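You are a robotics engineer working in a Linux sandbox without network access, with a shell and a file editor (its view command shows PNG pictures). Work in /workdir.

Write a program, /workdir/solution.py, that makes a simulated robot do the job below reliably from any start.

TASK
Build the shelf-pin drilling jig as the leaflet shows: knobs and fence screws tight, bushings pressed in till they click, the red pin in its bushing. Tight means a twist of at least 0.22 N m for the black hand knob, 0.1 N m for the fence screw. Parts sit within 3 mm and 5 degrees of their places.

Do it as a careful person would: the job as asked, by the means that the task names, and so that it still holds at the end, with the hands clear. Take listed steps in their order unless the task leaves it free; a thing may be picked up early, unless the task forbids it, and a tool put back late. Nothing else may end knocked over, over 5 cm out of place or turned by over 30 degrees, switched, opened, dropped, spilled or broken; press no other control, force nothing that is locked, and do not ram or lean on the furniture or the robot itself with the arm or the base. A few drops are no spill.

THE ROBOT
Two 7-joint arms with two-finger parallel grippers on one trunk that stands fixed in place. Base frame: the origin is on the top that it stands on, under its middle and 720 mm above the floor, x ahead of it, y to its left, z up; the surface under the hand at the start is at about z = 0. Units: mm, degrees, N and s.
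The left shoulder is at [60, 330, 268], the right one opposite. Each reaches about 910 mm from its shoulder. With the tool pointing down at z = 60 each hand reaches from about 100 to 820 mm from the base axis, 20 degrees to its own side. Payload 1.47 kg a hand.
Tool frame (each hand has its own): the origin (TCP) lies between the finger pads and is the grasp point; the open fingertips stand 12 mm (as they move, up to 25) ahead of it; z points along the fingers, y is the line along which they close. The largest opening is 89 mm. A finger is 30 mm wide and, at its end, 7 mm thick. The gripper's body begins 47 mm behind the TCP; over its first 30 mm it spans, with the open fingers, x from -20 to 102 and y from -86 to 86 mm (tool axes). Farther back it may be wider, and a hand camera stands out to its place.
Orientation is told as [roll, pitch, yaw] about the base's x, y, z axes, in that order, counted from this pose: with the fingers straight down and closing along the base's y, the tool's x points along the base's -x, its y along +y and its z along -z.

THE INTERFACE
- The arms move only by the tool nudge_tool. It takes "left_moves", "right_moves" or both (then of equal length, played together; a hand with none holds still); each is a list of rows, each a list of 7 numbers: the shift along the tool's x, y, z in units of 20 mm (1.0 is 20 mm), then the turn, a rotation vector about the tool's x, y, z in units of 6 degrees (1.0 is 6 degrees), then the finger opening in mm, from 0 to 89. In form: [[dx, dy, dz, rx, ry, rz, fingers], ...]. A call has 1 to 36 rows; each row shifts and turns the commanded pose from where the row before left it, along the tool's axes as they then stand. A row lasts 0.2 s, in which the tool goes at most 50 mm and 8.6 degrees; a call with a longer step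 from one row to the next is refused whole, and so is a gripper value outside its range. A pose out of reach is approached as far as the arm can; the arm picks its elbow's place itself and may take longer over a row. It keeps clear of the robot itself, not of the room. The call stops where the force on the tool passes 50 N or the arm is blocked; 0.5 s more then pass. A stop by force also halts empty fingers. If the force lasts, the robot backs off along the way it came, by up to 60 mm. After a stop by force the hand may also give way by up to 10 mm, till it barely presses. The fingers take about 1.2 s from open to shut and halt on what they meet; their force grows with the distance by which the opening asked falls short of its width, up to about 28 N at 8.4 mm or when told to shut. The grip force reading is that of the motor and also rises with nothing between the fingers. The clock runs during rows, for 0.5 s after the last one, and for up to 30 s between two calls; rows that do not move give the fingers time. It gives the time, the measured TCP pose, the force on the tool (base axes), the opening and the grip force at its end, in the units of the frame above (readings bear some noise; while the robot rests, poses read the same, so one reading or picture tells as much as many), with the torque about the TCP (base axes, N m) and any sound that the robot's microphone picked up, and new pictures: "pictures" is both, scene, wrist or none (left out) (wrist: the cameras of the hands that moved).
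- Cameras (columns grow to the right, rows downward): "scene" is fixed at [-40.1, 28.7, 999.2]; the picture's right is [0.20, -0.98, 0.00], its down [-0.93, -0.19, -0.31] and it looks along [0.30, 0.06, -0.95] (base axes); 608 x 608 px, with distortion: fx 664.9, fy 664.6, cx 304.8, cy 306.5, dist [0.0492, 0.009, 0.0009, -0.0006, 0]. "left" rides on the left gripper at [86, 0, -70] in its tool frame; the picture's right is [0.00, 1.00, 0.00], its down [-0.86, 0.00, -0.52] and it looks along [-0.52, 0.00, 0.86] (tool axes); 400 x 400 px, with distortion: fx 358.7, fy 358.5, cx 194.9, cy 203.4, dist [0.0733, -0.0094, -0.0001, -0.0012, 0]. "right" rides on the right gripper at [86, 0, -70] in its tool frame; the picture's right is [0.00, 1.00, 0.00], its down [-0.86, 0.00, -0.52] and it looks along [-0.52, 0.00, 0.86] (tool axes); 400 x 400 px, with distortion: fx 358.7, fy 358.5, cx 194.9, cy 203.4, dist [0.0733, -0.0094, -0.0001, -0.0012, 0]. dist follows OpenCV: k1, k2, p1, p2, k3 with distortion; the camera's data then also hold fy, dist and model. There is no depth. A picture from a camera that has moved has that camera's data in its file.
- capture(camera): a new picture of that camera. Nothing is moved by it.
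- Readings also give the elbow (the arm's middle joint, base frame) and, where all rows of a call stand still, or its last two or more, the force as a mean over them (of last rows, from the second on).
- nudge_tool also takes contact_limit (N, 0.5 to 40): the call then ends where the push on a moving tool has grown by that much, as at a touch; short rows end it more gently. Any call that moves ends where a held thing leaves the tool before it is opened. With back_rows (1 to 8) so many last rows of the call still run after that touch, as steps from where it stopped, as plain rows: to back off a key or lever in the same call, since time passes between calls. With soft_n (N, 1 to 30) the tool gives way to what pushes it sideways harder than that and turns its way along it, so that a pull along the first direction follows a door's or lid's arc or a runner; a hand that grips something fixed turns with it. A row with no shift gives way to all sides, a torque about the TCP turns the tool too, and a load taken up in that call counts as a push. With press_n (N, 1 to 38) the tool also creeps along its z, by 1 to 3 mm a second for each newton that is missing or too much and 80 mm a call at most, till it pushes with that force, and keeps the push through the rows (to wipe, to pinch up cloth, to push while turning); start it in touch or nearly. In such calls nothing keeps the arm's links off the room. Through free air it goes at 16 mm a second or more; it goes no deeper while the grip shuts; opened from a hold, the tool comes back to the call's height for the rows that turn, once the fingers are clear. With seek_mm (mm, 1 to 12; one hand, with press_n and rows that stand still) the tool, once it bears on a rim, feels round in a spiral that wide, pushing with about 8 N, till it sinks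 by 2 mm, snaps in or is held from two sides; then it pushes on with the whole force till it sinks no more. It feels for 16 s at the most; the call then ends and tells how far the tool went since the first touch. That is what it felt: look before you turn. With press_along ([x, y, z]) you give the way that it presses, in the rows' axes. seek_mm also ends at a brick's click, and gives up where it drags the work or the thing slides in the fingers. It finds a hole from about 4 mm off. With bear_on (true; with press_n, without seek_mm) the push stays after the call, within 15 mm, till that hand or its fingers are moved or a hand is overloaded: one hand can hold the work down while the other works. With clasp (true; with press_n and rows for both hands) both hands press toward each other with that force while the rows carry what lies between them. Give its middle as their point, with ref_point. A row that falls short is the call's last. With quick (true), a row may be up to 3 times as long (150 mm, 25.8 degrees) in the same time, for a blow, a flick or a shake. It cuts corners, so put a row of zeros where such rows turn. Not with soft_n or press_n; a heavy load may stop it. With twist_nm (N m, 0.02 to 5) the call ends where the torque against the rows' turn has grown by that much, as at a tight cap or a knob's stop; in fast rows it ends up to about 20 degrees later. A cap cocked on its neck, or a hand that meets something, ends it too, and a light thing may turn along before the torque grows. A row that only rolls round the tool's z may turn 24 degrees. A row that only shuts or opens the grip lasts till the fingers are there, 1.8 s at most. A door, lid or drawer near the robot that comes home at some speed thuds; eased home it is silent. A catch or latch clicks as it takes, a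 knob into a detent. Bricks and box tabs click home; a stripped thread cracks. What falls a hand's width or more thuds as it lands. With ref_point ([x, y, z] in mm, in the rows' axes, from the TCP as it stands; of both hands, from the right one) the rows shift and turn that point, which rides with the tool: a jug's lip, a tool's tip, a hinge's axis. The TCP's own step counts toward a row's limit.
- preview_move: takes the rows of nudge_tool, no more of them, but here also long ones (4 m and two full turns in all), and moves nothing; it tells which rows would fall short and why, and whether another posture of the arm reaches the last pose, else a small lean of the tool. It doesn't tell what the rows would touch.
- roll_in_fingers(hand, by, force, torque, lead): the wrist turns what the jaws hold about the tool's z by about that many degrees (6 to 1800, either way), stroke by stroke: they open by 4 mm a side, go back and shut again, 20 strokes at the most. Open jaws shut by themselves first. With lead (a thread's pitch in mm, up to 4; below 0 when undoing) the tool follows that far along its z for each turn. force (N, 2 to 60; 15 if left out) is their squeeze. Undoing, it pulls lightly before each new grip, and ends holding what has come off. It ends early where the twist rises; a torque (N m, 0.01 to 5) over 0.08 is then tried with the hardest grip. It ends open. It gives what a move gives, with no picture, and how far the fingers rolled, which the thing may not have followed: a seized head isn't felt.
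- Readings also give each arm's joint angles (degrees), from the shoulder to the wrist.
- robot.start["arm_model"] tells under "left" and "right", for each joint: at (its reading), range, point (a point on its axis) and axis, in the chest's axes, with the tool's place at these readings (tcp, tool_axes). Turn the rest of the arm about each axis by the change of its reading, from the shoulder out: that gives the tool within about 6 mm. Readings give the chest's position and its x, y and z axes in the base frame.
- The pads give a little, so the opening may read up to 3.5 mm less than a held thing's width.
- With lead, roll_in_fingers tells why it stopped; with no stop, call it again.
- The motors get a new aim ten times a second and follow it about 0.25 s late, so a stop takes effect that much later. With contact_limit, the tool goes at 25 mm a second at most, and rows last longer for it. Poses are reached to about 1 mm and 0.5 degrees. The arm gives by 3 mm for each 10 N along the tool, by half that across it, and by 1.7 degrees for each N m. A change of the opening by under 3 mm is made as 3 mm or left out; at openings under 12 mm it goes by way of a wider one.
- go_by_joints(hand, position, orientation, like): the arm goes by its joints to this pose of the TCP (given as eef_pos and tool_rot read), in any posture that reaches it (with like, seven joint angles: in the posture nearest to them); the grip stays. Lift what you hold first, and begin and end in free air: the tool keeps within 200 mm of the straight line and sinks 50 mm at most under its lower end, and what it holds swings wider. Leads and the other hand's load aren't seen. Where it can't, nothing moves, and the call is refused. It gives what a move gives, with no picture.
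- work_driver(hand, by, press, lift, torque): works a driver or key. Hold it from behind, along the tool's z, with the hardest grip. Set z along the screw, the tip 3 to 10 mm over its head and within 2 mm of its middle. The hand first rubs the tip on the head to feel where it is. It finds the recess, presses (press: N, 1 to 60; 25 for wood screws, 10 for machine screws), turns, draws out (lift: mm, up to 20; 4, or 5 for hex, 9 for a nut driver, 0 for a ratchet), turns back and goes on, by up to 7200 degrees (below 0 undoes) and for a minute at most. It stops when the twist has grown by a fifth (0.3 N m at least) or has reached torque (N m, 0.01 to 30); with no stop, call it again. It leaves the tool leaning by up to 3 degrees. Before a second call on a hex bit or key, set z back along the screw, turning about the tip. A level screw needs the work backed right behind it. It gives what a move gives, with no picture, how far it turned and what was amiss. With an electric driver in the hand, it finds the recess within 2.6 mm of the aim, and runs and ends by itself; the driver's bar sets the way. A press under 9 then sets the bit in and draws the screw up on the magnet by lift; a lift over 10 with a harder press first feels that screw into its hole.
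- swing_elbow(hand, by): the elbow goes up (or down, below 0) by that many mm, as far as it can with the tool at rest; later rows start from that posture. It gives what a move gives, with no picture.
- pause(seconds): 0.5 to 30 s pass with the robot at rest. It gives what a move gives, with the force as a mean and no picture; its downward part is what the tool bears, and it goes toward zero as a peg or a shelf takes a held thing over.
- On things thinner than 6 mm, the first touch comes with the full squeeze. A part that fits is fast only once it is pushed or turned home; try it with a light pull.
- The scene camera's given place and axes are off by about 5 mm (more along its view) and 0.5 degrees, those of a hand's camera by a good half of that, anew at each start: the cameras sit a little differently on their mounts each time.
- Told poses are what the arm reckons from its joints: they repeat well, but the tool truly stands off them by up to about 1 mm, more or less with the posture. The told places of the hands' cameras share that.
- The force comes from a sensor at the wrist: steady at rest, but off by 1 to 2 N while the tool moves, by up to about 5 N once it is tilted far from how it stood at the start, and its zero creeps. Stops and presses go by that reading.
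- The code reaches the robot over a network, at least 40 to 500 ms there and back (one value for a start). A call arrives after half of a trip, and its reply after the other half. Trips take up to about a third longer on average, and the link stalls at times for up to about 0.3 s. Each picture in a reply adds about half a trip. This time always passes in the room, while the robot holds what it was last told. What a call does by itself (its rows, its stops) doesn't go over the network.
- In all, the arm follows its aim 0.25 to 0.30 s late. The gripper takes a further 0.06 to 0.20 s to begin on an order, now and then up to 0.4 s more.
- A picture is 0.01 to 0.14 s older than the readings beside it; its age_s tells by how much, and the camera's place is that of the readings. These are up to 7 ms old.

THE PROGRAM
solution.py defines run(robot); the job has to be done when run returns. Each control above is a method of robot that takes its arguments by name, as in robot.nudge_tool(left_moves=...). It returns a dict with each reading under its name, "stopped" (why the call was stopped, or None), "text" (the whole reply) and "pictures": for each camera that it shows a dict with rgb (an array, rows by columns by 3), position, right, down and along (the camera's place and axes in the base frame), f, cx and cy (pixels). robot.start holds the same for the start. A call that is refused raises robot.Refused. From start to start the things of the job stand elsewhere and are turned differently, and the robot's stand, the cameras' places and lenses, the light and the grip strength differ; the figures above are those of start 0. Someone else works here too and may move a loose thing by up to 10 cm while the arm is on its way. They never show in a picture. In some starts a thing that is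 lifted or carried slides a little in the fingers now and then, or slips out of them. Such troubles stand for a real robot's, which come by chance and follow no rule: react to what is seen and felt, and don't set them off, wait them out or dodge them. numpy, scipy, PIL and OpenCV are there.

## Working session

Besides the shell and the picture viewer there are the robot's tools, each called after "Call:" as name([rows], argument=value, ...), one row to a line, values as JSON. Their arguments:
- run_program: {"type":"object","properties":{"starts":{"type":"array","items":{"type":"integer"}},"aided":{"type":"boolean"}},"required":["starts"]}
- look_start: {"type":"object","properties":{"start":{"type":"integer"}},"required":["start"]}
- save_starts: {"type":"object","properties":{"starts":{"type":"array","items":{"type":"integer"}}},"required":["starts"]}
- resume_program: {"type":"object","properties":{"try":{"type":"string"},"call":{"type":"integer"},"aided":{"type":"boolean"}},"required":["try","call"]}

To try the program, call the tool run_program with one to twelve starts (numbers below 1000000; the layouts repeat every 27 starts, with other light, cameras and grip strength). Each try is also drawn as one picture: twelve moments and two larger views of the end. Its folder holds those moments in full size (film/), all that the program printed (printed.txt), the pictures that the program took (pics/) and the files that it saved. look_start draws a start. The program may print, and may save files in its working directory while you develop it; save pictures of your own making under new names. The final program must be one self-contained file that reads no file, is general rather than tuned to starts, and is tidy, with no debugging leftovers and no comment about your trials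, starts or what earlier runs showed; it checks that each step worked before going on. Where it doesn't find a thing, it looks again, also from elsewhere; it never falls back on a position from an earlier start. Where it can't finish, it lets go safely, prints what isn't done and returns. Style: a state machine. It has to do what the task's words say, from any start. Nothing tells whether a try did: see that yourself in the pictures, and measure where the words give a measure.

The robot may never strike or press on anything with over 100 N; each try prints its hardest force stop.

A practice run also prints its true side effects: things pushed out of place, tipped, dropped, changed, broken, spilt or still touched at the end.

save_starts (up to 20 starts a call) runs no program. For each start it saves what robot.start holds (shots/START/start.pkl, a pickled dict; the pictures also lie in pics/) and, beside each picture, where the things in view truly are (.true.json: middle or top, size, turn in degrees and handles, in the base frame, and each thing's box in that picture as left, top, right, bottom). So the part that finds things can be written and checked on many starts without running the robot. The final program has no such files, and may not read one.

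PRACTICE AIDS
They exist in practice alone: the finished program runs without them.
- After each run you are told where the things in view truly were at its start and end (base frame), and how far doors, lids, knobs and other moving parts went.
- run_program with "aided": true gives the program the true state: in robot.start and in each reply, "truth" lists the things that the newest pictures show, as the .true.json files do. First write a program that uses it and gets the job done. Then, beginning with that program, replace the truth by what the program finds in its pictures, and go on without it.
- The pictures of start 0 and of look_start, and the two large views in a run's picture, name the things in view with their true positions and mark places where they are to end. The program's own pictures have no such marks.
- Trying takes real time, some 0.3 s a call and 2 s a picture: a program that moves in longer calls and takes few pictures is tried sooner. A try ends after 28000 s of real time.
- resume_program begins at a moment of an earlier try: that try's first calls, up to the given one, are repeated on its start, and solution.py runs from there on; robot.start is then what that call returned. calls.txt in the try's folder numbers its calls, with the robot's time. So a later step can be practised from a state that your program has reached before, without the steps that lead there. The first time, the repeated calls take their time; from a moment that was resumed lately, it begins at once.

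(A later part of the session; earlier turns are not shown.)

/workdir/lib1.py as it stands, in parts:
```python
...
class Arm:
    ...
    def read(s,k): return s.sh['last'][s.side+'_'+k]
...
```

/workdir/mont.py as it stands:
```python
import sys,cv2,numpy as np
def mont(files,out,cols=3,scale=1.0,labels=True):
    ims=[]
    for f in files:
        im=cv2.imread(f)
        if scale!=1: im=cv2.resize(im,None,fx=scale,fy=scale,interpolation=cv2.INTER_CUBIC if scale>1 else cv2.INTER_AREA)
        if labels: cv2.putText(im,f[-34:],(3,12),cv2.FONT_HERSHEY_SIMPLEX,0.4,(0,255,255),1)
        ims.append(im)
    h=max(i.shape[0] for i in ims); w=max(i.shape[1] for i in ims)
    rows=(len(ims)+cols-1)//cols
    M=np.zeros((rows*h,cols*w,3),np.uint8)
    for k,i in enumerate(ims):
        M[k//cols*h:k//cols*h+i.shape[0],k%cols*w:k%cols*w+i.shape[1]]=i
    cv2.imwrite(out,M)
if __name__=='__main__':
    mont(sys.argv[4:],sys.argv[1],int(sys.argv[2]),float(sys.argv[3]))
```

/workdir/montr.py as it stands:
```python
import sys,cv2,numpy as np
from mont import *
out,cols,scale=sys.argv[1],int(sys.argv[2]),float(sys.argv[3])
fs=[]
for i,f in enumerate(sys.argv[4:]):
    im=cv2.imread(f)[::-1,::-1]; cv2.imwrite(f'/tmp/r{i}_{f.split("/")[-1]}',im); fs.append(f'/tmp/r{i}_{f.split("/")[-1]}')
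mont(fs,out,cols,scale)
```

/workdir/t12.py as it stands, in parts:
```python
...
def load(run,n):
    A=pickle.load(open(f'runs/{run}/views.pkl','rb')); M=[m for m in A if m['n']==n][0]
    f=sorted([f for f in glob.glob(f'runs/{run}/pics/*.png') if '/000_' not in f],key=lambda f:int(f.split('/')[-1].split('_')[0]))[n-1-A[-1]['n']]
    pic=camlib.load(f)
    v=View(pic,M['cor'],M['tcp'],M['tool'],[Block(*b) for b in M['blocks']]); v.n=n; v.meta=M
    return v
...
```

```bash
cd /workdir && sed -n 520,750p src/f_build.py
```

```text
        hand.grip(0)

    def lift(self, hand, thing, tilt):
        """Lifts the gripped thing, giving way sideways where it sticks."""
        kind, height = thing.kind, hand.aim[2]
        self.things.remove(thing)
        offset = hand.tool.T @ (thing.middle + (0, 0, kind.size[2] / 2) - hand.tcp) * (1, 0, 1)
        hand.load = Load(kind, float(hand.width), offset, thing.pose[2] - hand.yaw, hand.tcp, hand.yaw, tilt)
        for _ in range(6):
            if not hand.slide(height + (90 if kind is DRIVER else 25), 4, 12):
                return
            push = hand.reading("contact_force") * (1, 1, 0)
            hand.glide(hand.aim + push / max(np.linalg.norm(push), 1), 1)
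        self.let_go(hand)
        raise Trouble(f"the {kind.name} does not come free")

    @staticmethod
    def let_go(hand, height=LOW):
        load, hand.load = hand.load, None
        hand.grip(min(WIDE, load.width + (26 if load.kind is DRIVER else 9)))
        hand.stand_up()
        hand.slide(hand.aim[2] + 20, 8)
        hand.slide(max(height, hand.aim[2]), 30)

    def put_back(self, hand):
        """Puts the load down where it came from."""
        load = hand.load
        self.travel(hand, load.origin + (0, 0, 90), load.yaw)
        hand.slide(load.origin[2] - 5, 2, 4)
        self.let_go(hand)

    # ------------------------------------------------------------ things that have fallen over

    def examine_fallen(self, hand, thing):
        """Measures a round part that may have fallen, from all sides on which the hand has room."""
        kind, place, (low, high) = thing.kind, thing.middle + (0, 0, 115), hand.yaw_range(thing.middle)
        yaws = [yaw for yaw in np.linspace(high - 5, low + 55, 4)
                if self.roomiest_yaw(hand, [place], [yaw], hand.opening, [thing])[1] > 8]
        views = [self.look_from(hand, place, place[2], yaw) for yaw in yaws] or [self.look_from(hand, place, HIGH)]
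        tops, masks = {*kind.tops, self.floor_at(place) + kind.size[2]}, self.obstacles([thing], 1.5)
        found = find(kind, views, place[:2], 15, self.pegs, 0.4, tops=tops)
        if not found:
            found = [fit_fallen(kind, views, seen.middle, self.floor_at(seen.middle), 0.5, masks)
                     for seen in find_fallen(kind, views, place[:2], 30, self.floor_at, masks)[:1]]
        return self.revise(thing, found)

    def take_fallen(self, hand, thing):
        """Grips a fallen part so that it can be turned upright; where there is no room for that, grips it anyhow."""
        body, heading = thing.kind.body, thing.pose[2]
        if not body:
            return self.take_board(hand, thing)
        if thing.tilt > 135:
            point, width, yaws = thing.point(body.free + 6), 2 * body.cylinders[-1][0], range(-450, 91, 10)
        elif thing.tilt > 70:
            point, width = thing.point(body.free + 15), 2 * body.cylinders[-1][0]
            yaws = [hand.allowed_yaw(thing.middle, heading)]
        else:
            point, width = thing.point(6), 2 * thing.kind.size[0]
            yaws = [hand.allowed_yaw(thing.middle, heading + 180)]
        grips = [self.rate_grip(hand, thing, point, yaws, width + spare) for spare in (11, 6)]
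        is_neat = max(grips)[0] > 1
        if not is_neat:
            for angle in (*range(0, 360, 30), *(self.jig[2] - heading + np.arange(0, 360, 90))):
                yaw = hand.allowed_yaw(thing.middle, heading + angle)
                grips += [self.rate_grip(hand, thing, thing.middle + aside * turn(yaw)[:, 0], [yaw],
                                         self.girth(thing, yaw) + 6, 0.5 * (angle % 90 > 0))
                          for aside in range(-12, 13, 3)]
        self.seize(hand, thing, max(grips), width if is_neat else np.inf)

    def take_board(self, hand, thing):
        """Grips a fallen board where there is room, off its middle if it is to go from hand to hand."""
        width, yaws = 2 * thing.kind.size[0], [thing.pose[2] + ALONG]
        grips = [self.rate_grip(hand, thing, thing.middle + along * thing.axes[:, 1] + (0, 0, 4), yaws, width + spare)
                 for along in (60, 0, 30, -30, -60, 80, -80) for spare in (11, 6)]
        is_neat = thing.tilt > AWRY and max(grips[:2])[0] > 1
        if max(grips)[0] < 0.5:
            self.drag(hand, thing)
            raise Trouble(f"the fingers had no room for the {thing.kind.name}")
        self.seize(hand, thing, max(grips[:2] if is_neat else grips), width if is_neat else np.inf)

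    def seize(self, hand, thing, grip, width):
        """Takes a part with this grip; its tilt counts as known if the fingers stop at this width."""
        merit, hand.opening, yaw, place = grip
        self.pinch(hand, thing, np.array(place), yaw, wary=merit < 2.5)
        if hand.width < 3.5:
            self.doubted.append(thing)
            raise Trouble(f"the fingers missed the {thing.kind.name}")
        self.lift(hand, thing, thing.tilt if abs(hand.width - width) < 3 else AWRY)

    def drag(self, hand, thing):
        """Draws a board to its roomier side, with the shut fingers pressing on its top."""
        pose = (*thing.middle[:2], thing.pose[2], thing.middle[2] + thing.kind.size[2] / 2)
        ends = [Thing(thing.kind, (*spot(pose, aside, 0), *pose[2:])) for aside in (18, -18)]
        end, height = max(ends, key=partial(self.room_by, hand, thing)), pose[3] + fingertips(0)
        hand.grip(0)
        self.travel(hand, (*pose[:2], PIN_TOP + 35), pose[2] + ALONG)
        if hand.slide(height - 8, 2, 3) and hand.tcp[2] < height + 12:
            hand.glide(np.array([*end.pose[:2], hand.aim[2]]), 2, 22, press_n=10)
        hand.slide(LOW, 20)

    def reach_in(self, hand, thing):
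        """Grips a part that lies close to the arm's own column, with the tool leaning away from that."""
        column = (*SHOULDERS[hand.side], bearing(SHOULDERS[hand.side], thing.middle))
        axes = turn(column[2] - 180) @ DOWN @ turn(-24, "y")
        distance = max(apart(thing.middle, column) + 8, 93)
        place = np.array([*spot(column, distance, 0), self.floor_at(thing.middle) + 29.5])
        hand.opening = 60
        self.travel(hand, (*spot(column, 205, 0), 190), column[2] - 180)
        hand.swing(place - 70 * axes[:, 2], axes)
        with suppress(OutOfReach):
            hand.glide(place, 3, 4)
        hand.grip(0)
        if hand.width < 3.5:
            self.doubted.append(thing)
            raise Trouble(f"the fingers missed the {thing.kind.name}")
        hand.glide(hand.aim + turn(column[2]) @ (25, 0, 8), 3)
        self.lift(hand, thing, AWRY)
        hand.stand_up()

    @staticmethod
    def girth(thing, yaw):
        """How wide the fingers must open for a fallen round part at this yaw."""
        return 2 * abs((np.vstack(thing.solids()) - thing.middle) @ turn(yaw)[:, 1]).max()

    def rate_grip(self, hand, thing, point, yaws, opening, handicap=0):
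        """The merit, the opening, the best yaw and the place of a grip that reaches a little below this point."""
        floor, tips = self.floor_at(thing.middle), fingertips(opening)
        place = np.array([*point[:2], max(point[2] - 6, floor + 3.5) + tips])
        yaw, room = self.roomiest_yaw(hand, [place], yaws, opening, [thing])
        merit = min(room, 3.4) - apart(point, thing.middle) / 200 - handicap
        return merit, opening, yaw, (*place[:2], max(point[2] - 6, floor - 0.5) + tips)

    def present(self, hand, middle, yaw, axes):
        """Brings the middle of the load to a place, with the tool swung from this yaw to these axes."""
        place = middle - axes @ (hand.load.offset + (0, 0, hand.load.kind.size[2] / 2))
        self.use(hand)
        self.travel(hand, place + (0, 0, 30), yaw)
        hand.swing(hand.aim, axes)
        hand.swing(place, axes)

    def set_down(self, hand):
        """Puts a part down beside the base, swung towards upright if its tilt is known, to be taken anew."""
        load, sign = hand.load, 1 if hand is self.left else -1
        if load.kind.size == WASHER.size:
            return self.lay_flat(hand, spot(self.corner(self.right), 18, 0))
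        behind, before = (np.clip(self.jig[0] - 105, 110, 140), 95 * sign, 45), (*spot(self.jig, 100, 0), 75)
        place = np.array(behind if load.kind.body else before)
        lean = min(load.tilt, 40) * (load.tilt > AWRY)
        yaw = 90 * sign - 180 if lean else hand.allowed_yaw(place, ALONG - load.skew * bool(load.kind.body))
        self.present(hand, place, yaw, turn(yaw) @ DOWN @ turn(lean, "y"))
        hand.slide(hand.aim[2] - place[2] - 2, 1.5, 2.5)
        self.let_go(hand)
        if not load.kind.body:
            return self.survey()
        self.things.insert(0, fallen(load.kind, *place[:2], load.kind.size[2] / 2, 0, AWRY))

    def hand_over(self, giver):
        """One hand holds a fallen part out sideways, and the other takes it by its top."""
        taker, sign, yaw = (self.right, -1, 0) if giver is self.left else (self.left, 1, -360)
        load, kind, lean = giver.load, giver.load.kind, min(giver.load.tilt, 90)
        width, height = 2 * kind.size[0], kind.size[2]
        ahead = fingertips(width) - (min(kind.bite, kind.body.free - 2) if kind.body else kind.bite)
        held = -180 - 90 * sign if kind.body else -180
        self.present(giver, HANDOVER, held, turn(sign * lean, "x") @ turn(held) @ DOWN)
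        axes = turn(sign * (lean - load.tilt), "x") @ DOWN
        top = giver.tcp + giver.tool @ (load.offset + (0, 0, height / 2)) - axes[:, 2] * height / 2
        taker.opening = width + 11
        self.travel(taker, top - (ahead + 60) * axes[:, 2], yaw)
        taker.swing(taker.aim, axes)
        taker.swing(top - (ahead + 18) * axes[:, 2], axes)
        taker.glide(top - ahead * axes[:, 2], 1.5, 4)
        taker.grip(0)
        if abs(taker.width - width) > 2.5:
            taker.grip(width + 11)
            taker.swing(taker.aim - 60 * axes[:, 2], axes)
            giver.load = load._replace(tilt=AWRY)
            raise Trouble(f"the {kind.name} does not go from hand to hand")
        offset = np.array([0, 0, (top - taker.tcp) @ axes[:, 2]])
        origin = load.origin + turn(load.yaw) @ DOWN @ load.offset
        taker.load = Load(kind, width, offset, load.skew, np.array([*origin[:2], height + offset[2]]),
                          taker.allowed_yaw(origin, load.yaw + 180), 0 if kind.body else AWRY)
        self.let_go(giver)
        self.park(giver)
        taker.stand_up()

    # ------------------------------------------------------------ washers that are off their pegs

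    def fetch_washer(self, hand):
        """A flat washer is too thin to pinch: it is pushed out over a corner of the tray and taken there."""
        for _ in range(12):
            hand.opening = 34
            washer = self.examine(hand, WASHER)
            if washer.pose[3] == PEG_TOP or washer.kind is LEANING_WASHER or washer.tilt:
                return self.take(hand, washer, *self.grip_pose(hand, washer))
            if clearance(washer.point(4)[None], self.tray.blocks) > 0:
                raise Trouble("the washer lies where it cannot be picked up")
            corner = self.corner(hand)
            inward, aside = turn(corner[2])[:2, :2].T @ (washer.pose[:2] - corner[:2])
            if inward < CORNER_GOAL + 2.5 and abs(aside) < 4:
                return self.take(hand, washer, *self.corner_grip(hand, corner)[:2])
            self.push(hand, washer, spot(corner, CORNER_GOAL, 0))
        raise Trouble("the washer does not get to the tray's corner")

    def corner(self, hand):
        """The roomier of the tray's corners by the pegs, with the heading that points into the tray."""
        pose, (width, length, _) = self.tray.pose, PARTS_TRAY.size
        corners = [(*spot(pose, -width, -sign * length), pose[2] + 45 * sign) for sign in (1, -1)]
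        return max(corners, key=lambda corner: self.corner_grip(hand, corner)[2])

    def corner_grip(self, hand, corner):
        place = np.array([*spot(corner, -4.2, 0), PARTS_TRAY.size[2] - 3.3 + fingertips(24)])
        washers = [thing for thing in self.things if thing.kind.size == WASHER.size]
        return place, *self.roomiest_yaw(hand, [place], corner[2] + HALF_TURNS, 34, [self.tray, *washers])

    def lay_flat(self, hand, place):
        """Puts down on the tray a washer that is held aslant."""
        top = PARTS_TRAY.size[2] + WASHER.size[2]
        self.travel(hand, (*place, top + 40), ALONG)
        hand.slide(top + 2 - hand.load.offset[2], 1, 1.5)
        self.let_go(hand, 0)
        self.things.insert(0, Thing(WASHER, (*place, 0, top)))

    def push(self, hand, washer, goal):
        """Pushes a flat washer one straight stretch towards the goal, with the side of the shut fingers."""
        others = [(*thing.pose[:2], thing.kind.size[0])
                  for thing in self.things if thing.is_round and thing is not washer]
        posts = np.array([(*peg, PEG_RADIUS) for peg in self.pegs] + others)
        height = PARTS_TRAY.size[2] + fingertips(0)
        for end, side in plan_pushes(washer.pose[:2], goal, self.tray.pose, posts):
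            heading = bearing(washer.pose, end)
            first, last = (np.array([*spot((*place[:2], heading), -behind, side), height])
```

```bash
cd /workdir && cat src/d_kinds.py
```

```text
# ---------------------------------------------------------------- the things of the job

# size: half width, half length and height. tops: the heights at which its top may be met.
# bite: how far below its top the fingertips take it.
Kind = namedtuple("Kind", "name size outlines search tops bite body", defaults=[None])
# A round part: its colour, its cylinders as (radius, depth of the upper end, of the lower end), the
# tilts at which it can lie, and how much of its top end is left free when it is picked up lying.
Body = namedtuple("Body", "colour cylinders tilts free")


def board(name, size, colour, outlines, bite=0):
    return Kind(name, size, outlines, partial(find_board, size, colour), (size[2],), bite)


def disc(name, radius, score, outlines, tops, bite, body):
    return Kind(name, (radius, radius, body.cylinders[-1][2]), outlines, partial(find_round, score), tops, bite, body)


def holes(radius, ys, x=0, depth=0):
    return [circle(-radius, BRIGHT, centre=(x, y, -depth)) for y in ys]


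BASE = board("base", (55, 146, BASE_TOP), "other",
             [rectangle((55, 146), BRIGHT, HIDDEN, 0.4), *holes(3.5, SCREW_YS, FENCE_X, 4)])
BASE_CLOSE_UP = [rectangle((55, 146), BRIGHT, 0, 0.4), *BASE.outlines[1:]]
BAR = board("guide bar", (18, 143, 18), "ruddy",
            [rectangle((18, 143), RED, 18, 0.1), *holes(6.2, BUSHING_YS), *holes(4.4, STUD_YS)], 14)
FENCE = board("fence", (10, 100, 20), "other", [rectangle((10, 100), BRIGHT, HIDDEN, 0.3), *holes(3.3, SCREW_YS)], 12)
BUSHING_TRAY = board("bushing tray", (45, 72.5, 24), "other", [rectangle((45, 72.5), BRIGHT, HIDDEN, 0.3)])
PARTS_TRAY = board("parts tray", (45, 72.5, 18), "other", [rectangle((45, 72.5), BRIGHT, HIDDEN, 0.3)])
SPACER = disc("spacer", 14, spacer_score,
              [circle(13.7, BLUE, HIDDEN, (0, 0, -0.8)), circle(-4.6, BLUE, 0, (0, 0, -0.8))],
              (20,), 14, Body("blue", [(14, 0, 20)], (90,), 11))
WASHER = disc("washer", 12, washer_score, [circle(11.7, STEEL, 0.3)], (20, PEG_TOP, 2), 5,
              Body("steel", [(12, 0, 2)], (25, 50), 0))
LEANING_WASHER = WASHER._replace(name="leaning washer", outlines=[circle(11.7, STEEL, 0.3, tilt=29)], tops=(25.4,))
KNOB = disc("knob", 17, knob_score, [circle(7.6, BRIGHT), circle(-4.4, BRIGHT)], (22.5,), 13.5,
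            Body("dark or brass", [(15.5, 0, 12), (9.5, 12, 22.5)], (53, 90, 180), 14.5))
BUSHING = disc("bushing", 9, bushing_score, [circle(8.6, STEEL, HIDDEN)], (33,), 6.5,
               Body("steel", [(9, 0, 9), (6, 9, 25)], (80, 180), 12))
PIN = disc("pin", 9, pin_score, [circle(9, RED, 13.5, (0, 0, -1.5))], (49,), 13,
           Body("red or steel", [(9, 0, 15), (2.5, 15, 47)], (90, 180), 19))
SCREW = disc("screw", 5.4, screw_score, [circle(5.3, STEEL, HIDDEN, (0, 0, -0.5))], (38,), 7,
             Body("steel", [(5.4, 0, 4), (3, 4, 34)], (84, 180), 11))
DRIVER = Kind("driver", (21, 21, 220), [panel_end(PANEL_TOP, 1), panel_end(PANEL_FOOT, -1)],
              find_driver, (DRIVER_TOP,), 49.5)
UNIT_CIRCLE = circle(1, BRIGHT).points


class Thing:
    """A thing of some kind at some pose. Its colours fit by `score`, and this `share` of its edges shows.

    If it has fallen, its top leans towards its heading by `tilt`.
    """

    def __init__(self, kind, pose, score=1.0, share=1.0, tilt=0):
        self.kind, self.pose, self.score, self.share, self.tilt = kind, np.array(pose, float), score, share, tilt

    @property
    def is_round(self):
        return self.kind.body is not None

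    @property
    def axes(self):
        return turn(self.pose[2]) @ turn(self.tilt, "y")

    def point(self, depth):
        """The point of its axis at this depth below its top."""
        return self.pose[[0, 1, 3]] - depth * self.axes[:, 2]

    @property
    def middle(self):
        return self.point(self.kind.size[2] / 2)

    @property
    def blocks(self):
        x, y, height = self.kind.size
        if self.tilt:
            x, y, half = abs(turn(self.tilt, "y")) @ (x, y, height / 2)
            return [box((*self.middle[:2], self.pose[2], self.middle[2] + half), (x, y, 2 * half))]
        return post(self.pose, self.pose[3], x, height) if self.is_round else [box(self.pose, self.kind.size)]

    def solids(self, margin=0):
        """Points on the rims of each of its cylinders, swollen by the margin."""
        axes = self.axes
        return [np.vstack([self.pose[[0, 1, 3]] + ((radius + margin) * UNIT_CIRCLE - (0, 0, depth)) @ axes.T
                           for depth in (upper - margin, lower + margin)])
                for radius, upper, lower in self.kind.body.cylinders]

    def brass_face(self, eye):
        """Points round that end of a knob's brass core which shows to this eye, if one does."""
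        return [self.point(depth) + radius * UNIT_CIRCLE @ self.axes.T
                for radius, depth, way in ((7.6, 0, 1), (8.5, 22.5, -1))
                if way * (eye - self.point(depth)) @ self.axes[:, 2] > 0]

    def measured(self, views, reach=4, blocks=()):
        pose, share = fit(views, self.kind.outlines, self.pose, reach, blocks, (1, 1, not self.is_round, 0))
        return Thing(self.kind, pose, self.score, share)

    def shows_holes(self, views):
        """Whether a board's holes show where they should; its sides do not tell where it lies lengthwise."""
        pose, share = fit(views, self.kind.outlines[1:], self.pose, 2)
        return share > 0.35 and apart(pose, self.pose) < 2.5


def find(kind, views, centre, half, pegs=(), least=0.5, hints=(), tops=()):
    """The things of this kind that the views show round this place, best first."""
    guesses = [Thing(kind, *guess) for top in tops or kind.tops for guess in kind.search(views, centre, half, top)]
    things = [guess.measured(views, reach) for guess in (*guesses, *hints) for reach in (2, 5)]
    if kind is WASHER:
        things += [leaning_washer(views, guess, peg) for guess in guesses for peg in pegs
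                   if 8 < apart(guess.pose, peg) < 24]
    found = []
    for thing in sorted(things, key=lambda thing: -thing.share * thing.score):
        if thing.share > least and all(apart(thing.pose, other.pose) > 1.7 * kind.size[0] for other in found):
            found.append(thing)
    return found


def leaning_washer(views, washer, peg):
    """The washer, taken to lean with its high edge on this peg."""
    for reach in (5, 2):
        pose = (*washer.pose[:2], bearing(peg, washer.pose), *LEANING_WASHER.tops)
        washer = Thing(LEANING_WASHER, pose, washer.score).measured(views, reach)
    return washer


def fallen(kind, x, y, height, heading, tilt):
    """A thing with its middle at this place."""
    top = np.array([x, y, height]) + (turn(heading) @ turn(tilt, "y"))[:, 2] * kind.size[2] / 2
    return Thing(kind, (*top[:2], heading, top[2]), tilt=tilt)


def rest_height(kind, tilt):
    """How high a round part's middle is over what it rests on."""
    return -np.vstack(fallen(kind, 0, 0, 0, 0, tilt).solids())[:, 2].min()


def fit_fallen(kind, views, place, floor, step, blocks):
    """The round part, upright or not, whose silhouettes best fit the views round this place on this floor."""
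    middle = np.array([[*place[:2], floor + 10]])
    views = sorted(views, key=lambda view: (not view.sees(middle)[0], np.linalg.norm(view.eye - middle)))[:5]
    chart = Chart(views, place, kind.size[2] / 2 + 24, floor + rest_height(kind, kind.body.tilts[0]), step, blocks)

    def misfit(figures):
        thing = fallen(kind, *figures)
        inner, outer = ([points.clip((-np.inf, -np.inf, floor)) for points in thing.solids(margin)]
                        for margin in (0, 3))
        brass = chart.contrast("brass", thing.brass_face, outer) if kind is KNOB else 0
        return -chart.contrast(kind.body.colour, lambda eye: inner, outer) - brass / 3

    def refined(figures, steps):
        moves = np.diag(steps)[np.nonzero(steps)[0]]
        options = {"initial_simplex": np.eye(len(moves) + 1, len(moves), -1), "xatol": 0.05, "fatol": 0.003}
        best = minimize(lambda amounts: misfit(figures + amounts @ moves), np.zeros(len(moves)),
                        method="Nelder-Mead", options=options)
        return best.fun, figures + best.x @ moves

    guesses = [(*place[:2], top - kind.size[2] / 2, 0, 0) for top in kind.tops if 0 < top - floor < kind.size[2]]
    for tilt in (0, *kind.body.tilts):
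        choice = [(*place[:2], floor + rest_height(kind, tilt), heading, tilt) for heading in range(0, 180, 20)]
        heading = min(choice, key=misfit)[3]
        guesses += [(*choice[0][:3], heading + flip, tilt) for flip in ((0, 180) if tilt % 180 else (0,))]
    fits = [refined(np.array(guess), (4, 4, 0, 15 * (guess[4] % 180 > 0), 0)) for guess in guesses]
    fits += [refined(figures, (-2, -2, 0, -8, 0)) for _, figures in fits if figures[4] % 180]
    propped = [refined(figures, (1, 1, 2, 5, -10)) for _, figures in sorted(fits, key=itemgetter(0))[:3]
               if figures[4] % 180]
    fits += [(value + 0.05, figures) for value, figures in propped
             if figures[2] > floor + rest_height(kind, figures[4]) - 1.5]
    best = min(fits, key=itemgetter(0))
    thing = fallen(kind, *best[1])
    thing.score = -best[0]
    return thing


def find_fallen(kind, views, centre, half, floor_at, blocks):
    """The round parts of this kind, fallen or not, that show outside the blocks round this place, best first."""
    body, spots = kind.body, []
    span = np.hypot(kind.size[0], kind.size[2] / 2)
    filled = sum(2 * radius * (lower - upper + 4) for radius, upper, lower in body.cylinders) / (np.pi * span ** 2)
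    for floor in (0, BASE_TOP, BUSHING_TRAY.size[2]):
        chart = Chart(views, centre, np.add(half, 35), floor + rest_height(kind, body.tilts[0]), 2, blocks)
        around = np.nan_to_num(chart.ring(body.colour, span + 3, span + 9, 0.2))
        score = (chart.ring(body.colour, 0, span, 0.4) + chart.ring(body.colour, 0, span / 2, 0.3)) / 2 - around
        spots += [(value, pose, floor) for pose, value in chart.peaks([score], filled / 4, 12, half)
                  if floor_at(pose) == floor]
    things = [fit_fallen(kind, views, pose, floor, 1, blocks) for _, pose, floor in sorted(spots, reverse=True)[:10]]
    return sorted((thing for thing in things if thing.score > 0.4), key=lambda thing: -thing.score)
```

```bash
cd /workdir && python - <<'E'
import json,glob,os,re
for run in ('089_start482','089_start490'):
    fs=sorted(glob.glob(f'runs/{run}/pics/*.json'),key=lambda f:int(os.path.basename(f).split('_')[0]))
    print(run,len(fs)); print(open(fs[5]).read()[:600])
    out=[]
    for f in fs:
        d=json.load(open(f)); p=d['position']
        out.append(f"{os.path.basename(f)[:-5].replace('_left','L').replace('_right','R')}({p[0]:.0f},{p[1]:.0f},{p[2]:.0f})")
    print(' '.join(out[90:190] if run.endswith('2') else out[100:190]))
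E
```

```text
089_start482 298
{"position": [381.5, 64.9, 199.4], "right": [-0.0076, -1.0, 0.0013], "down": [-0.8548, 0.0072, 0.5189], "along": [-0.5189, 0.0028, -0.8549], "f": 358.7, "cx": 194.9, "cy": 203.4, "fy": 358.5, "dist": [0.0733, -0.0094, -0.0001, -0.0012, 0], "model": "radial", "age_s": 0.041}
413L(249,272,229) 424L(248,271,230) 427R(247,66,227) 438L(211,263,229) 515L(248,226,229) 525R(168,-107,229) 610L(252,401,230) 612L(253,402,177) 618L(246,66,228) 634L(305,451,230) 636L(305,451,177) 642L(247,98,229) 661L(252,352,229) 663L(253,352,178) 669L(248,131,230) 687L(253,452,229) 689L(253,451,178) 696L(251,163,229) 715L(305,402,230) 717L(304,401,177) 728L(251,194,229) 741L(304,351,230) 743L(304,351,178) 752L(330,266,390) 755L(295,491,390) 757L(345,570,389) 759L(395,490,388) 761L(395,281,389) 763L(326,280,389) 765L(236,150,390) 767L(348,435,389) 769L(60,636,390) 773R(328,-290,388) 775R(277,-70,389) 777R(377,-40,388) 779R(236,-150,389) 781R(348,-434,388) 783R(60,-636,389) 797L(330,266,390) 799L(273,517,390) 801L(322,597,390) 803L(373,517,389) 805L(373,307,390) 807L(304,308,389) 809L(236,150,389) 811L(348,434,389) 813L(60,636,389) 817R(305,-262,390) 819R(254,-42,388) 821R(354,-12,389) 823R(236,-150,389) 825R(348,-434,389) 827R(60,-636,389) 833L(330,266,389) 835L(294,490,390) 837L(345,570,389) 839L(395,490,390) 841L(396,281,390) 843L(326,281,389) 845L(236,150,390) 847L(348,434,390) 849L(60,635,390) 853R(328,-288,388) 855R(276,-69,388) 857R(376,-39,388) 859R(236,-150,388) 861R(347,-435,389) 863R(60,-636,389) 868L(402,477,205) 870L(485,568,205) 872L(574,483,205) 874L(487,396,205) 880L(329,266,390) 882L(294,491,390) 884L(345,570,390) 886L(395,490,389) 888L(396,281,390) 890L(326,280,390) 892L(236,151,389) 894L(348,434,390) 896L(60,636,390) 900R(328,-291,389) 902R(278,-70,390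) 904R(378,-40,389) 906R(237,-150,389) 909R(349,-434,388) 911R(60,-636,389) 924L(330,266,390) 926L(287,456,390) 928L(337,536,390) 930L(388,456,389) 932L(388,247,389) 934L(319,246,390) 936L(236,150,390) 938L(348,435,389) 940L(60,636,390) 945R(320,-324,389) 947R(270,-104,389) 949R(370,-74,389) 951R(236,-149,388)
089_start490 237
{"position": [334.1, 15.9, 199.2], "right": [0.0011, -1.0, -0.0009], "down": [-0.8554, -0.0015, 0.518], "along": [-0.518, 0.0002, -0.8554], "f": 358.7, "cx": 194.9, "cy": 203.4, "fy": 358.5, "dist": [0.0733, -0.0094, -0.0001, -0.0012, 0], "model": "radial", "age_s": 0.053}
753R(328,-88,389) 755R(236,-150,389) 757R(348,-435,389) 759R(60,-636,388) 777L(330,266,390) 779L(250,442,390) 781L(300,522,390) 783L(350,441,390) 785L(349,232,390) 787L(279,232,390) 789L(236,151,390) 791L(348,434,390) 793L(61,637,389) 797R(276,-339,388) 799R(228,-118,388) 801R(329,-89,388) 804R(236,-150,388) 806R(348,-434,389) 808R(60,-636,390) 821L(330,266,390) 823L(242,408,390) 825L(293,488,389) 827L(343,407,389) 829L(343,197,390) 832L(272,198,390) 834L(236,150,389) 836L(348,434,388) 838L(59,636,389) 842R(269,-372,389) 844R(220,-152,389) 846R(322,-123,389) 848R(236,-150,389) 850R(348,-435,388) 852R(59,-636,389) 857L(168,268,193) 861L(287,237,194) 864L(254,118,194) 867L(136,154,194) 875L(330,267,389) 877L(250,442,390) 879L(300,522,390) 881L(351,441,390) 883L(349,232,389) 885L(280,232,389) 887L(236,150,390) 889L(347,434,390) 891L(59,636,391) 895R(277,-338,388) 897R(227,-118,388) 899R(329,-89,388) 901R(236,-149,388) 903R(347,-435,389) 905R(60,-636,388) 910L(31,140,390) 913L(330,266,390) 915L(251,442,390) 917L(301,522,390) 919L(350,441,390) 921L(348,232,389) 923L(279,232,389) 925L(236,150,389) 927L(348,436,389) 929L(60,637,389) 933R(277,-338,389) 935R(228,-118,389) 937R(328,-89,389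) 939R(236,-150,389) 941R(348,-434,389) 943R(60,-636,389) 957L(330,267,391) 959L(281,458,390) 961L(332,538,390) 963L(382,458,390) 965L(381,247,389) 967L(310,248,389) 969L(236,150,389) 971L(348,434,390) 973L(60,636,391) 977R(308,-322,389) 979R(259,-102,388) 981R(359,-73,388) 983R(237,-150,390) 985R(348,-435,388) 987R(60,-636,388) 994L(167,268,194) 998L(286,237,194) 1001L(253,119,194) 1004L(135,153,193) 1011L(329,267,391) 1013L(251,442,390)
```

```bash
cd /workdir && cat src/b_view.py; cat t50.py | head -50
```

```text
# ---------------------------------------------------------------- pictures

class View:
    """A wrist picture with the camera's pose, the tool's pose and what stands in front of the lens."""

    def __init__(self, picture, correction, tcp, tool, blocks):
        self.picture, self.tcp, self.tool, self.blocks = picture, tcp, tool, list(blocks)
        self.rgb = np.asarray(picture["rgb"], np.float32) / 255
        self.linear = self.rgb ** 2.2
        self.remount(correction)

    def remount(self, correction):
        """Shifts and turns the told camera pose, in the camera's own axes."""
        told = camera_axes(self.picture)
        self.eye = np.array(self.picture["position"], float) + told @ correction[:3]
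        self.axes = told @ Rotation.from_rotvec(correction[3:]).as_matrix()

    def pixels(self, points):
        lens = self.picture
        ahead = (points - self.eye) @ self.axes
        x, y = (np.clip(ahead[..., k] / np.maximum(ahead[..., 2], 1), -1.5, 1.5) for k in (0, 1))
        k1, k2, p1, p2, k3 = lens.get("dist", [0] * 5)
        r2 = x * x + y * y
        radial = 1 + r2 * (k1 + r2 * (k2 + r2 * k3))
        u = lens["f"] * (x * radial + 2 * p1 * x * y + p2 * (r2 + 2 * x * x)) + lens["cx"]
        v = lens.get("fy", lens["f"]) * (y * radial + p1 * (r2 + 2 * y * y) + 2 * p2 * x * y) + lens["cy"]
        return u.astype(np.float32), v.astype(np.float32)

    def sample(self, image, points):
        """The image's values at a two-dimensional array of points in space."""
        return cv2.remap(image, *self.pixels(points), cv2.INTER_CUBIC, borderMode=cv2.BORDER_REPLICATE)

    def frames(self, u, v):
        rows, columns = self.rgb.shape[:2]
        return (u > 4) & (v > 4) & (u < columns - 5) & (v < rows - 5)

    def sees(self, points, blocks=()):
        """Which points lie in the picture with nothing known in front of them."""
        clear = self.frames(*self.pixels(points))
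        for origin, axes, low, high in (*self.blocks, *blocks):
            start, ray = (self.eye - origin) @ axes, (points - self.eye) @ axes + 1e-9
            first, second = (low - start) / ray, (high - start) / ray
            enter, leave = np.minimum(first, second).max(-1), np.maximum(first, second).min(-1)
            clear &= ~((enter < leave) & (enter > 0) & (enter < 0.98))
        return clear

    @cached_property
    def colours(self):
        """For each pixel, how much it looks like each of the colours of the job."""
        red, green, blue = cv2.split(cv2.GaussianBlur(self.rgb, (0, 0), 0.7))

        def lead(one, other):
            return (one - other) / (one + other + 0.04)

        is_blue = ramp(lead(blue, green), 0.06, 0.14) * ramp(lead(blue, red), 0.15, 0.3)
        is_table = ramp(lead(green, red), 0.03, 0.08) * ramp(lead(green, blue), -0.08, -0.02)
        is_red = ramp(lead(red, green), 0.15, 0.26)
        is_wood = ramp(lead(red, blue), 0.05, 0.12) * (1 - is_table)
        other = (1 - is_table) * (1 - is_blue) * (1 - is_red)
        is_grey = other * (1 - is_wood)
        warmth = lead(red, blue) - np.average(lead(red, blue), weights=is_table + 1e-6)
        is_steel = other * ramp(warmth, 0.16, 0.09) * ramp(green, 0.12, 0.22)
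        is_brass = ramp(warmth, 0.38, 0.46) * (1 - is_red)
        return {"table": is_table, "not table": 1 - is_table, "blue": is_blue, "red": is_red, "other": other,
                "wood": is_wood * (1 - is_red), "grey": is_grey, "steel": is_steel, "red or steel": is_red + is_steel,
                "brass": is_brass, "dark or brass": is_grey * ramp(green, 0.6, 0.45) + is_brass,
                "orange": ramp(lead(red, blue), 0.33, 0.45) * ramp(lead(red, green), 0.1, 0.16),
                "ruddy": ramp(lead(red, green), 0.125, 0.19), "light": np.log(red + green + 0.1)}

    def since(self, earlier, darker):
        """This view with its colours blanked out wherever it is as light as an earlier one from the same place."""
        rays = np.array([(x, y, 1) for x in (-0.4, 0.4) for y in (-0.4, 0.4)]) @ self.axes.T
        marks = self.eye + rays * (BASE_TOP / 2 - self.eye[2]) / rays[:, 2:]
        warp = cv2.getPerspectiveTransform(*(np.stack(view.pixels(marks), -1) for view in (earlier, self)))
        aligned = cv2.warpPerspective(earlier.rgb, warp, self.rgb.shape[1::-1], borderMode=cv2.BORDER_REPLICATE)
        old, new = (np.log(cv2.GaussianBlur(rgb, (0, 0), 0.7) + 0.05) for rgb in (aligned, self.rgb))
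        new, near = new - np.median(new - old), np.ones((5, 5))
        is_new = ramp(np.maximum(darker * (cv2.erode(old, near) - new), new - cv2.dilate(old, near)).max(2), 0.04, 0.12)
        changes = copy(self)
        changes.colours = {name: colour * is_new for name, colour in self.colours.items()}
        return changes


def camera_axes(picture):
    axes = np.array([picture["right"], picture["down"], picture["along"]], float).T
    return Rotation.from_matrix(axes).as_matrix()


# ---------------------------------------------------------------- finding things by their colours

class Chart:
    """Views laid onto one level plane, in which shapes are looked for; blocks that rise above it are left blank."""

    def __init__(self, views, centre, half, height, step, blocks=()):
        half = np.broadcast_to(half, 2)
        self.xs, self.ys = (centre[k] + np.arange(-half[k], half[k] + step / 2, step) for k in (0, 1))
        self.points = np.stack(np.broadcast_arrays(self.xs[:, None], self.ys, float(height)), -1)
        self.step, self.views, self.maps = step, views, {}
        self.pixels, self.seen = [view.pixels(self.points) for view in views], []
        for view, pixels in zip(views, self.pixels):
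            solids = [corners(block, height) for block in (*view.blocks, *blocks)
                      if corners(block, 0)[:, 2].max() > height]
            self.seen.append(view.frames(*pixels) * (1 - self.silhouette(view.eye, solids)))
        self.count = sum(self.seen)

    def colour(self, name):
        """One map of this colour for each view, blank where the view sees nothing."""
        if name not in self.maps:
            self.maps[name] = [seen * cv2.remap(view.colours[name], *pixels, cv2.INTER_CUBIC)
                               for view, pixels, seen in zip(self.views, self.pixels, self.seen)]
        return self.maps[name]

    def grid(self, radius, heading=0):
        """The x and y, in axes of this heading, of the cells round a point."""
        ruler = np.arange(-(radius // self.step), radius // self.step + 1) * self.step
        return np.einsum("ji,jkl->ikl", turn(heading)[:2, :2], np.meshgrid(ruler, ruler, indexing="ij"))

    def mean(self, name, shape, share=0.6):
        """A colour's mean over the shape laid at each point; NaN where too little of it is seen."""
        kernel = shape.astype(np.float32) / shape.sum()
        total, count, seen = (cv2.filter2D(image, -1, kernel, borderType=cv2.BORDER_CONSTANT)
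                              for image in (sum(self.colour(name)), self.count, np.sign(self.count)))
        return np.where(seen > share, total / np.maximum(count, 1e-3), np.nan)

    def ring(self, name, inner, outer, share=0.6):
        distance = np.hypot(*self.grid(outer))
        return self.mean(name, (distance >= inner) & (distance <= outer), share)

    def silhouette(self, eye, solids):
        """The cells that convex solids, each given by points, hide from this eye."""
        cells, origin = np.zeros(self.points.shape[:2], np.float32), self.points[0, 0]
        for points in solids:
            rays = points - eye
            spots = eye[:2] + rays[:, :2] * (origin[2] - eye[2]) / rays[:, 2:].clip(max=-10) - origin[:2]
            hull = cv2.convexHull(np.round(16 * spots[:, ::-1] / self.step).astype(np.int32))
            cv2.fillConvexPoly(cells, hull, 1, cv2.LINE_8, 4)
        return cells

    def contrast(self, name, inner, outer):
        """How much more of a colour shows on the solids that `inner` gives for an eye than on the rest of the outer."""
        sums = np.zeros((2, 2))
        for view, seen, colour in zip(self.views, self.seen, self.colour(name)):
            sums += [(np.vdot(cells, colour), np.vdot(cells, seen))
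                     for cells in (self.silhouette(view.eye, inner(view.eye)), self.silhouette(view.eye, outer))]
        inside, rim = sums[0], sums[1] - sums[0]
        return inside[0] / (inside[1] + 20) - (rim[0] + 20) / (rim[1] + 20)

    def peaks(self, scores, floor, spacing, half, headings=(0,)):
        """The poses near the middle at which the scores, one for each heading, peak, and those scores."""
        scores = np.nan_to_num(scores, nan=-1)
        score, middle = scores.max(0), (self.xs.mean(), self.ys.mean())
        rows, columns = np.nonzero((score == maximum_filter(score, int(2 * spacing / self.step) | 1)) & (score > floor))
        found = []
        for row, column in sorted(zip(rows, columns), key=lambda cell: -score[cell]):
            x, y, top = self.points[row, column]
            is_inside = np.all(np.abs(np.subtract((x, y), middle)) <= half)
            if is_inside and all(apart((x, y), other) > spacing for other, _ in found):
                found.append(((x, y, headings[scores[:, row, column].argmax()], top), min(1, score[row, column])))
        return found


def find_board(size, colour, views, centre, half, top):
    """Poses at which a rectangle of this colour lies by itself, best first."""
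    chart = Chart(views, centre, np.add(half, size[1] + 20), top, 3)
    headings, scores = np.arange(-45, 46, 3), []
    for heading in headings:
        rulers = chart.grid(np.hypot(*size[:2]) + 20, heading)
        across, along = (abs(ruler) - extent for ruler, extent in zip(rulers, size))
        inside, rim = (across < 0) & (along < 0), (np.maximum(across, along) > -8)
        beside = np.minimum(1, chart.mean(colour, (across > 1) & (across < 14) & (along < 0), 0.3))
        beyond = np.nan_to_num(chart.mean(colour, (along > 1) & (along < 14) & (across < 0), 0.2), nan=0.5)
        body = np.minimum(chart.mean(colour, inside), chart.mean(colour, inside & rim, 0.4))
        scores.append(body * (1 - beside) ** 1.5 * (1 - 0.4 * beyond))
    return chart.peaks(scores, 0.25, 25, half, headings)[:5]


def find_round(score, views, centre, half, top):
    """Poses at which the top of a round thing shows, best first."""
    chart = Chart(views, centre, np.add(half, 35), top, 1)
    return chart.peaks([score(chart)], 0.35, 12, half)[:12]


def find_driver(views, centre, half, top):
    """Poses at which a cross lies on top of an upright orange body."""
    chart, *lower = (Chart(views, centre, np.add(half, 35), top - depth, 1.5) for depth in (0, 30, 60))
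    contrast = chart.ring("light", 9, 15) - chart.ring("light", 0, 4.5)
    cross = 0.9 * ramp(contrast, 0.0, 0.15) + 0.1 * ramp(contrast, 0.15, 1)
    body = ramp(sum(level.ring("orange", 10, 20, 0.3) for level in lower), 0.3, 0.9)
    face = chart.ring("wood", 9, 17) + chart.ring("red", 9, 17)
    free = ramp(chart.ring("table", 28, 34, 0.3) + chart.ring("grey", 28, 34, 0.3), 0.0, 0.3)
    peaks = chart.peaks([cross * body * face * free], 0.3, 12, half)[:3]
    return [((x, y, heading, top), score) for (x, y, _, _), score in peaks for heading in range(-60, 61, 12)]


def find_leaflet(views, centre, half):
    """The block of the leaflet, which leans back from the line where it meets the table."""
    chart = Chart(views, centre, np.add(half, (90, LEAFLET_HALF + 40)), 0, 4)
    headings, scores = np.arange(-30, 31, 3), []
    for heading in headings:
        back, along = chart.grid(LEAFLET_HALF + 40, heading)
        beyond = abs(along) - LEAFLET_HALF
        paper = np.min([chart.mean("other", (back > 0) & (back < 60) & (abs(along - middle) < 70), 0.3)
                        for middle in (-140, 0, 140)], 0)
        before = chart.mean("table", (back < 0) & (back > -10) & (beyond < 0), 0.4)
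        beside = chart.mean("table", (back > 0) & (back < 20) & (beyond > 0) & (beyond < 30), 0.2)
        scores.append(paper ** 2 * before * (1 + np.nan_to_num(beside, nan=0.5)) / 2)
    return [Block(np.array([x, y, 0]), turn(heading) @ turn(LEAFLET_LEAN, "y"),
                  np.array([0, -LEAFLET_HALF - 8, -40]), np.array([250, LEAFLET_HALF + 8, LEAFLET_LENGTH]))
            for (x, y, heading, _), _ in chart.peaks(scores, 0.2, 40, half, headings)[:1]]


def spacer_score(chart):
    hole = ramp(chart.ring("light", 6, 12) - chart.ring("light", 0, 3), 0.0, 0.3)
    return chart.ring("blue", 6, 13) * (1 - chart.ring("blue", 22, 30, 0.3)) * (0.5 + 0.5 * hole)


def washer_score(chart):
    return chart.ring("grey", 6, 10) * (1 - chart.ring("grey", 14, 18, 0.3))


def knob_score(chart):
    brass = chart.ring("light", 4.5, 7)
    star = ramp(brass - chart.ring("light", 9, 13), 0.08, 0.4) * ramp(chart.ring("grey", 9, 13), 0.1, 0.7)
    bore = ramp(brass - chart.ring("light", 0, 3), 0.1, 0.5)
    return star * bore * ramp(chart.ring("table", 20, 30, 0.3), 0.1, 0.3)


def bushing_score(chart):
    bore = ramp(chart.ring("light", 4.5, 8) - chart.ring("light", 0, 2.5), 0.05, 0.4)
    return chart.ring("grey", 4, 8) * (1 - chart.ring("grey", 11, 14, 0.3)) * bore


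def pin_score(chart):
    return chart.ring("red", 5, 8.5) * (1 - chart.ring("red", 10.5, 13, 0.3)) * 1.3


def hole_score(chart):
    return ramp(chart.ring("light", 6.5, 10, 0.4) - chart.ring("light", 0, 4), 0, 2)


def screw_score(chart):
    return chart.ring("grey", 0, 5) * (1 - chart.ring("grey", 6.5, 9, 0.3))
import sys,re,glob,numpy as np
def nums(s): return [float(x) for x in s.split()]
for f in sorted(glob.glob('runs/'+sys.argv[1]+'*/trace.txt')):
    L=open(f).read().splitlines(); prev=None; push=[]; tray=None; out=[]
    for l in L:
        if l.startswith('=='): prev=None; push=[]
        m=re.search(r'fit parts tray/examine \[.*?\] \[(.*?)\] d \[.*?\] (\S+)',l)
        if m and float(m[2])>0.6: tray=nums(m[1])
        m=re.search(r'(fetch_washer\.push|push\.slide) \[(.*?)\] \[(.*?)\] F\[(.*?)\]',l)
        if m: push.append((m[1],nums(m[2]),nums(m[3]),nums(m[4])))
        m=re.search(r'find washer \[.*?\] \[(.*?)\]',l)
        if m:
            w=nums(m[1])
            if prev and len(push)>=3 and tray:
                a=np.array(push[0][1][:2]); b=np.array(push[1][1][:2]); d=(b-a)/np.linalg.norm(b-a)
                yaw=np.radians(push[1][2][2]); e=np.array([-np.sin(yaw),np.cos(yaw)]); e*=np.sign(e@d)
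                h=np.radians(tray[2]); R=np.array([[np.cos(h),-np.sin(h)],[np.sin(h),np.cos(h)]])
                def ia(p):
                    q=(np.array(p[:2])-tray[:2])@R; u=q[0]+45; v=72.5-abs(q[1]); return (u+v)/2**.5,(u-v)/2**.5
                i0,a0=ia(prev); i1,a1=ia(w); ie,ae=ia(b+19*e)
                if ie<12 or i1<12: print(f[5:17],'from %5.1f %5.1f'%(i0,a0),'fingers+19 %5.1f %5.1f'%(ie,ae),'washer %5.1f %5.1f'%(i1,a1),'gap %.1f'%((np.array(w[:2])-b)@e),'len %.0f'%np.linalg.norm(b-a),'z %.1f'%push[1][1][2],'top',w[3],'F',push[1][3])
            prev=w; push=[]
```

```bash
cd /workdir && P=runs/089_start482/pics; python montr.py m1.png 3 1.3 $P/743_left.png $P/752_left.png $P/761_left.png $P/763_left.png $P/759_left.png $P/765_left.png; P=runs/089_start490/pics; ls $P | grep png | sort -n | sed -n 72,104p | tr '\n' ' '
```

```text
564_right.png 585_left.png 587_left.png 593_left.png 612_left.png 614_left.png 622_left.png 640_right.png 642_right.png 652_right.png 671_left.png 673_left.png 683_left.png 701_right.png 703_right.png 709_right.png 722_right.png 724_right.png 728_left.png 731_left.png 733_left.png 735_left.png 737_left.png 739_left.png 741_left.png 743_left.png 745_left.png 749_right.png 751_right.png 753_right.png 755_right.png 757_right.png 759_right.png 
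```

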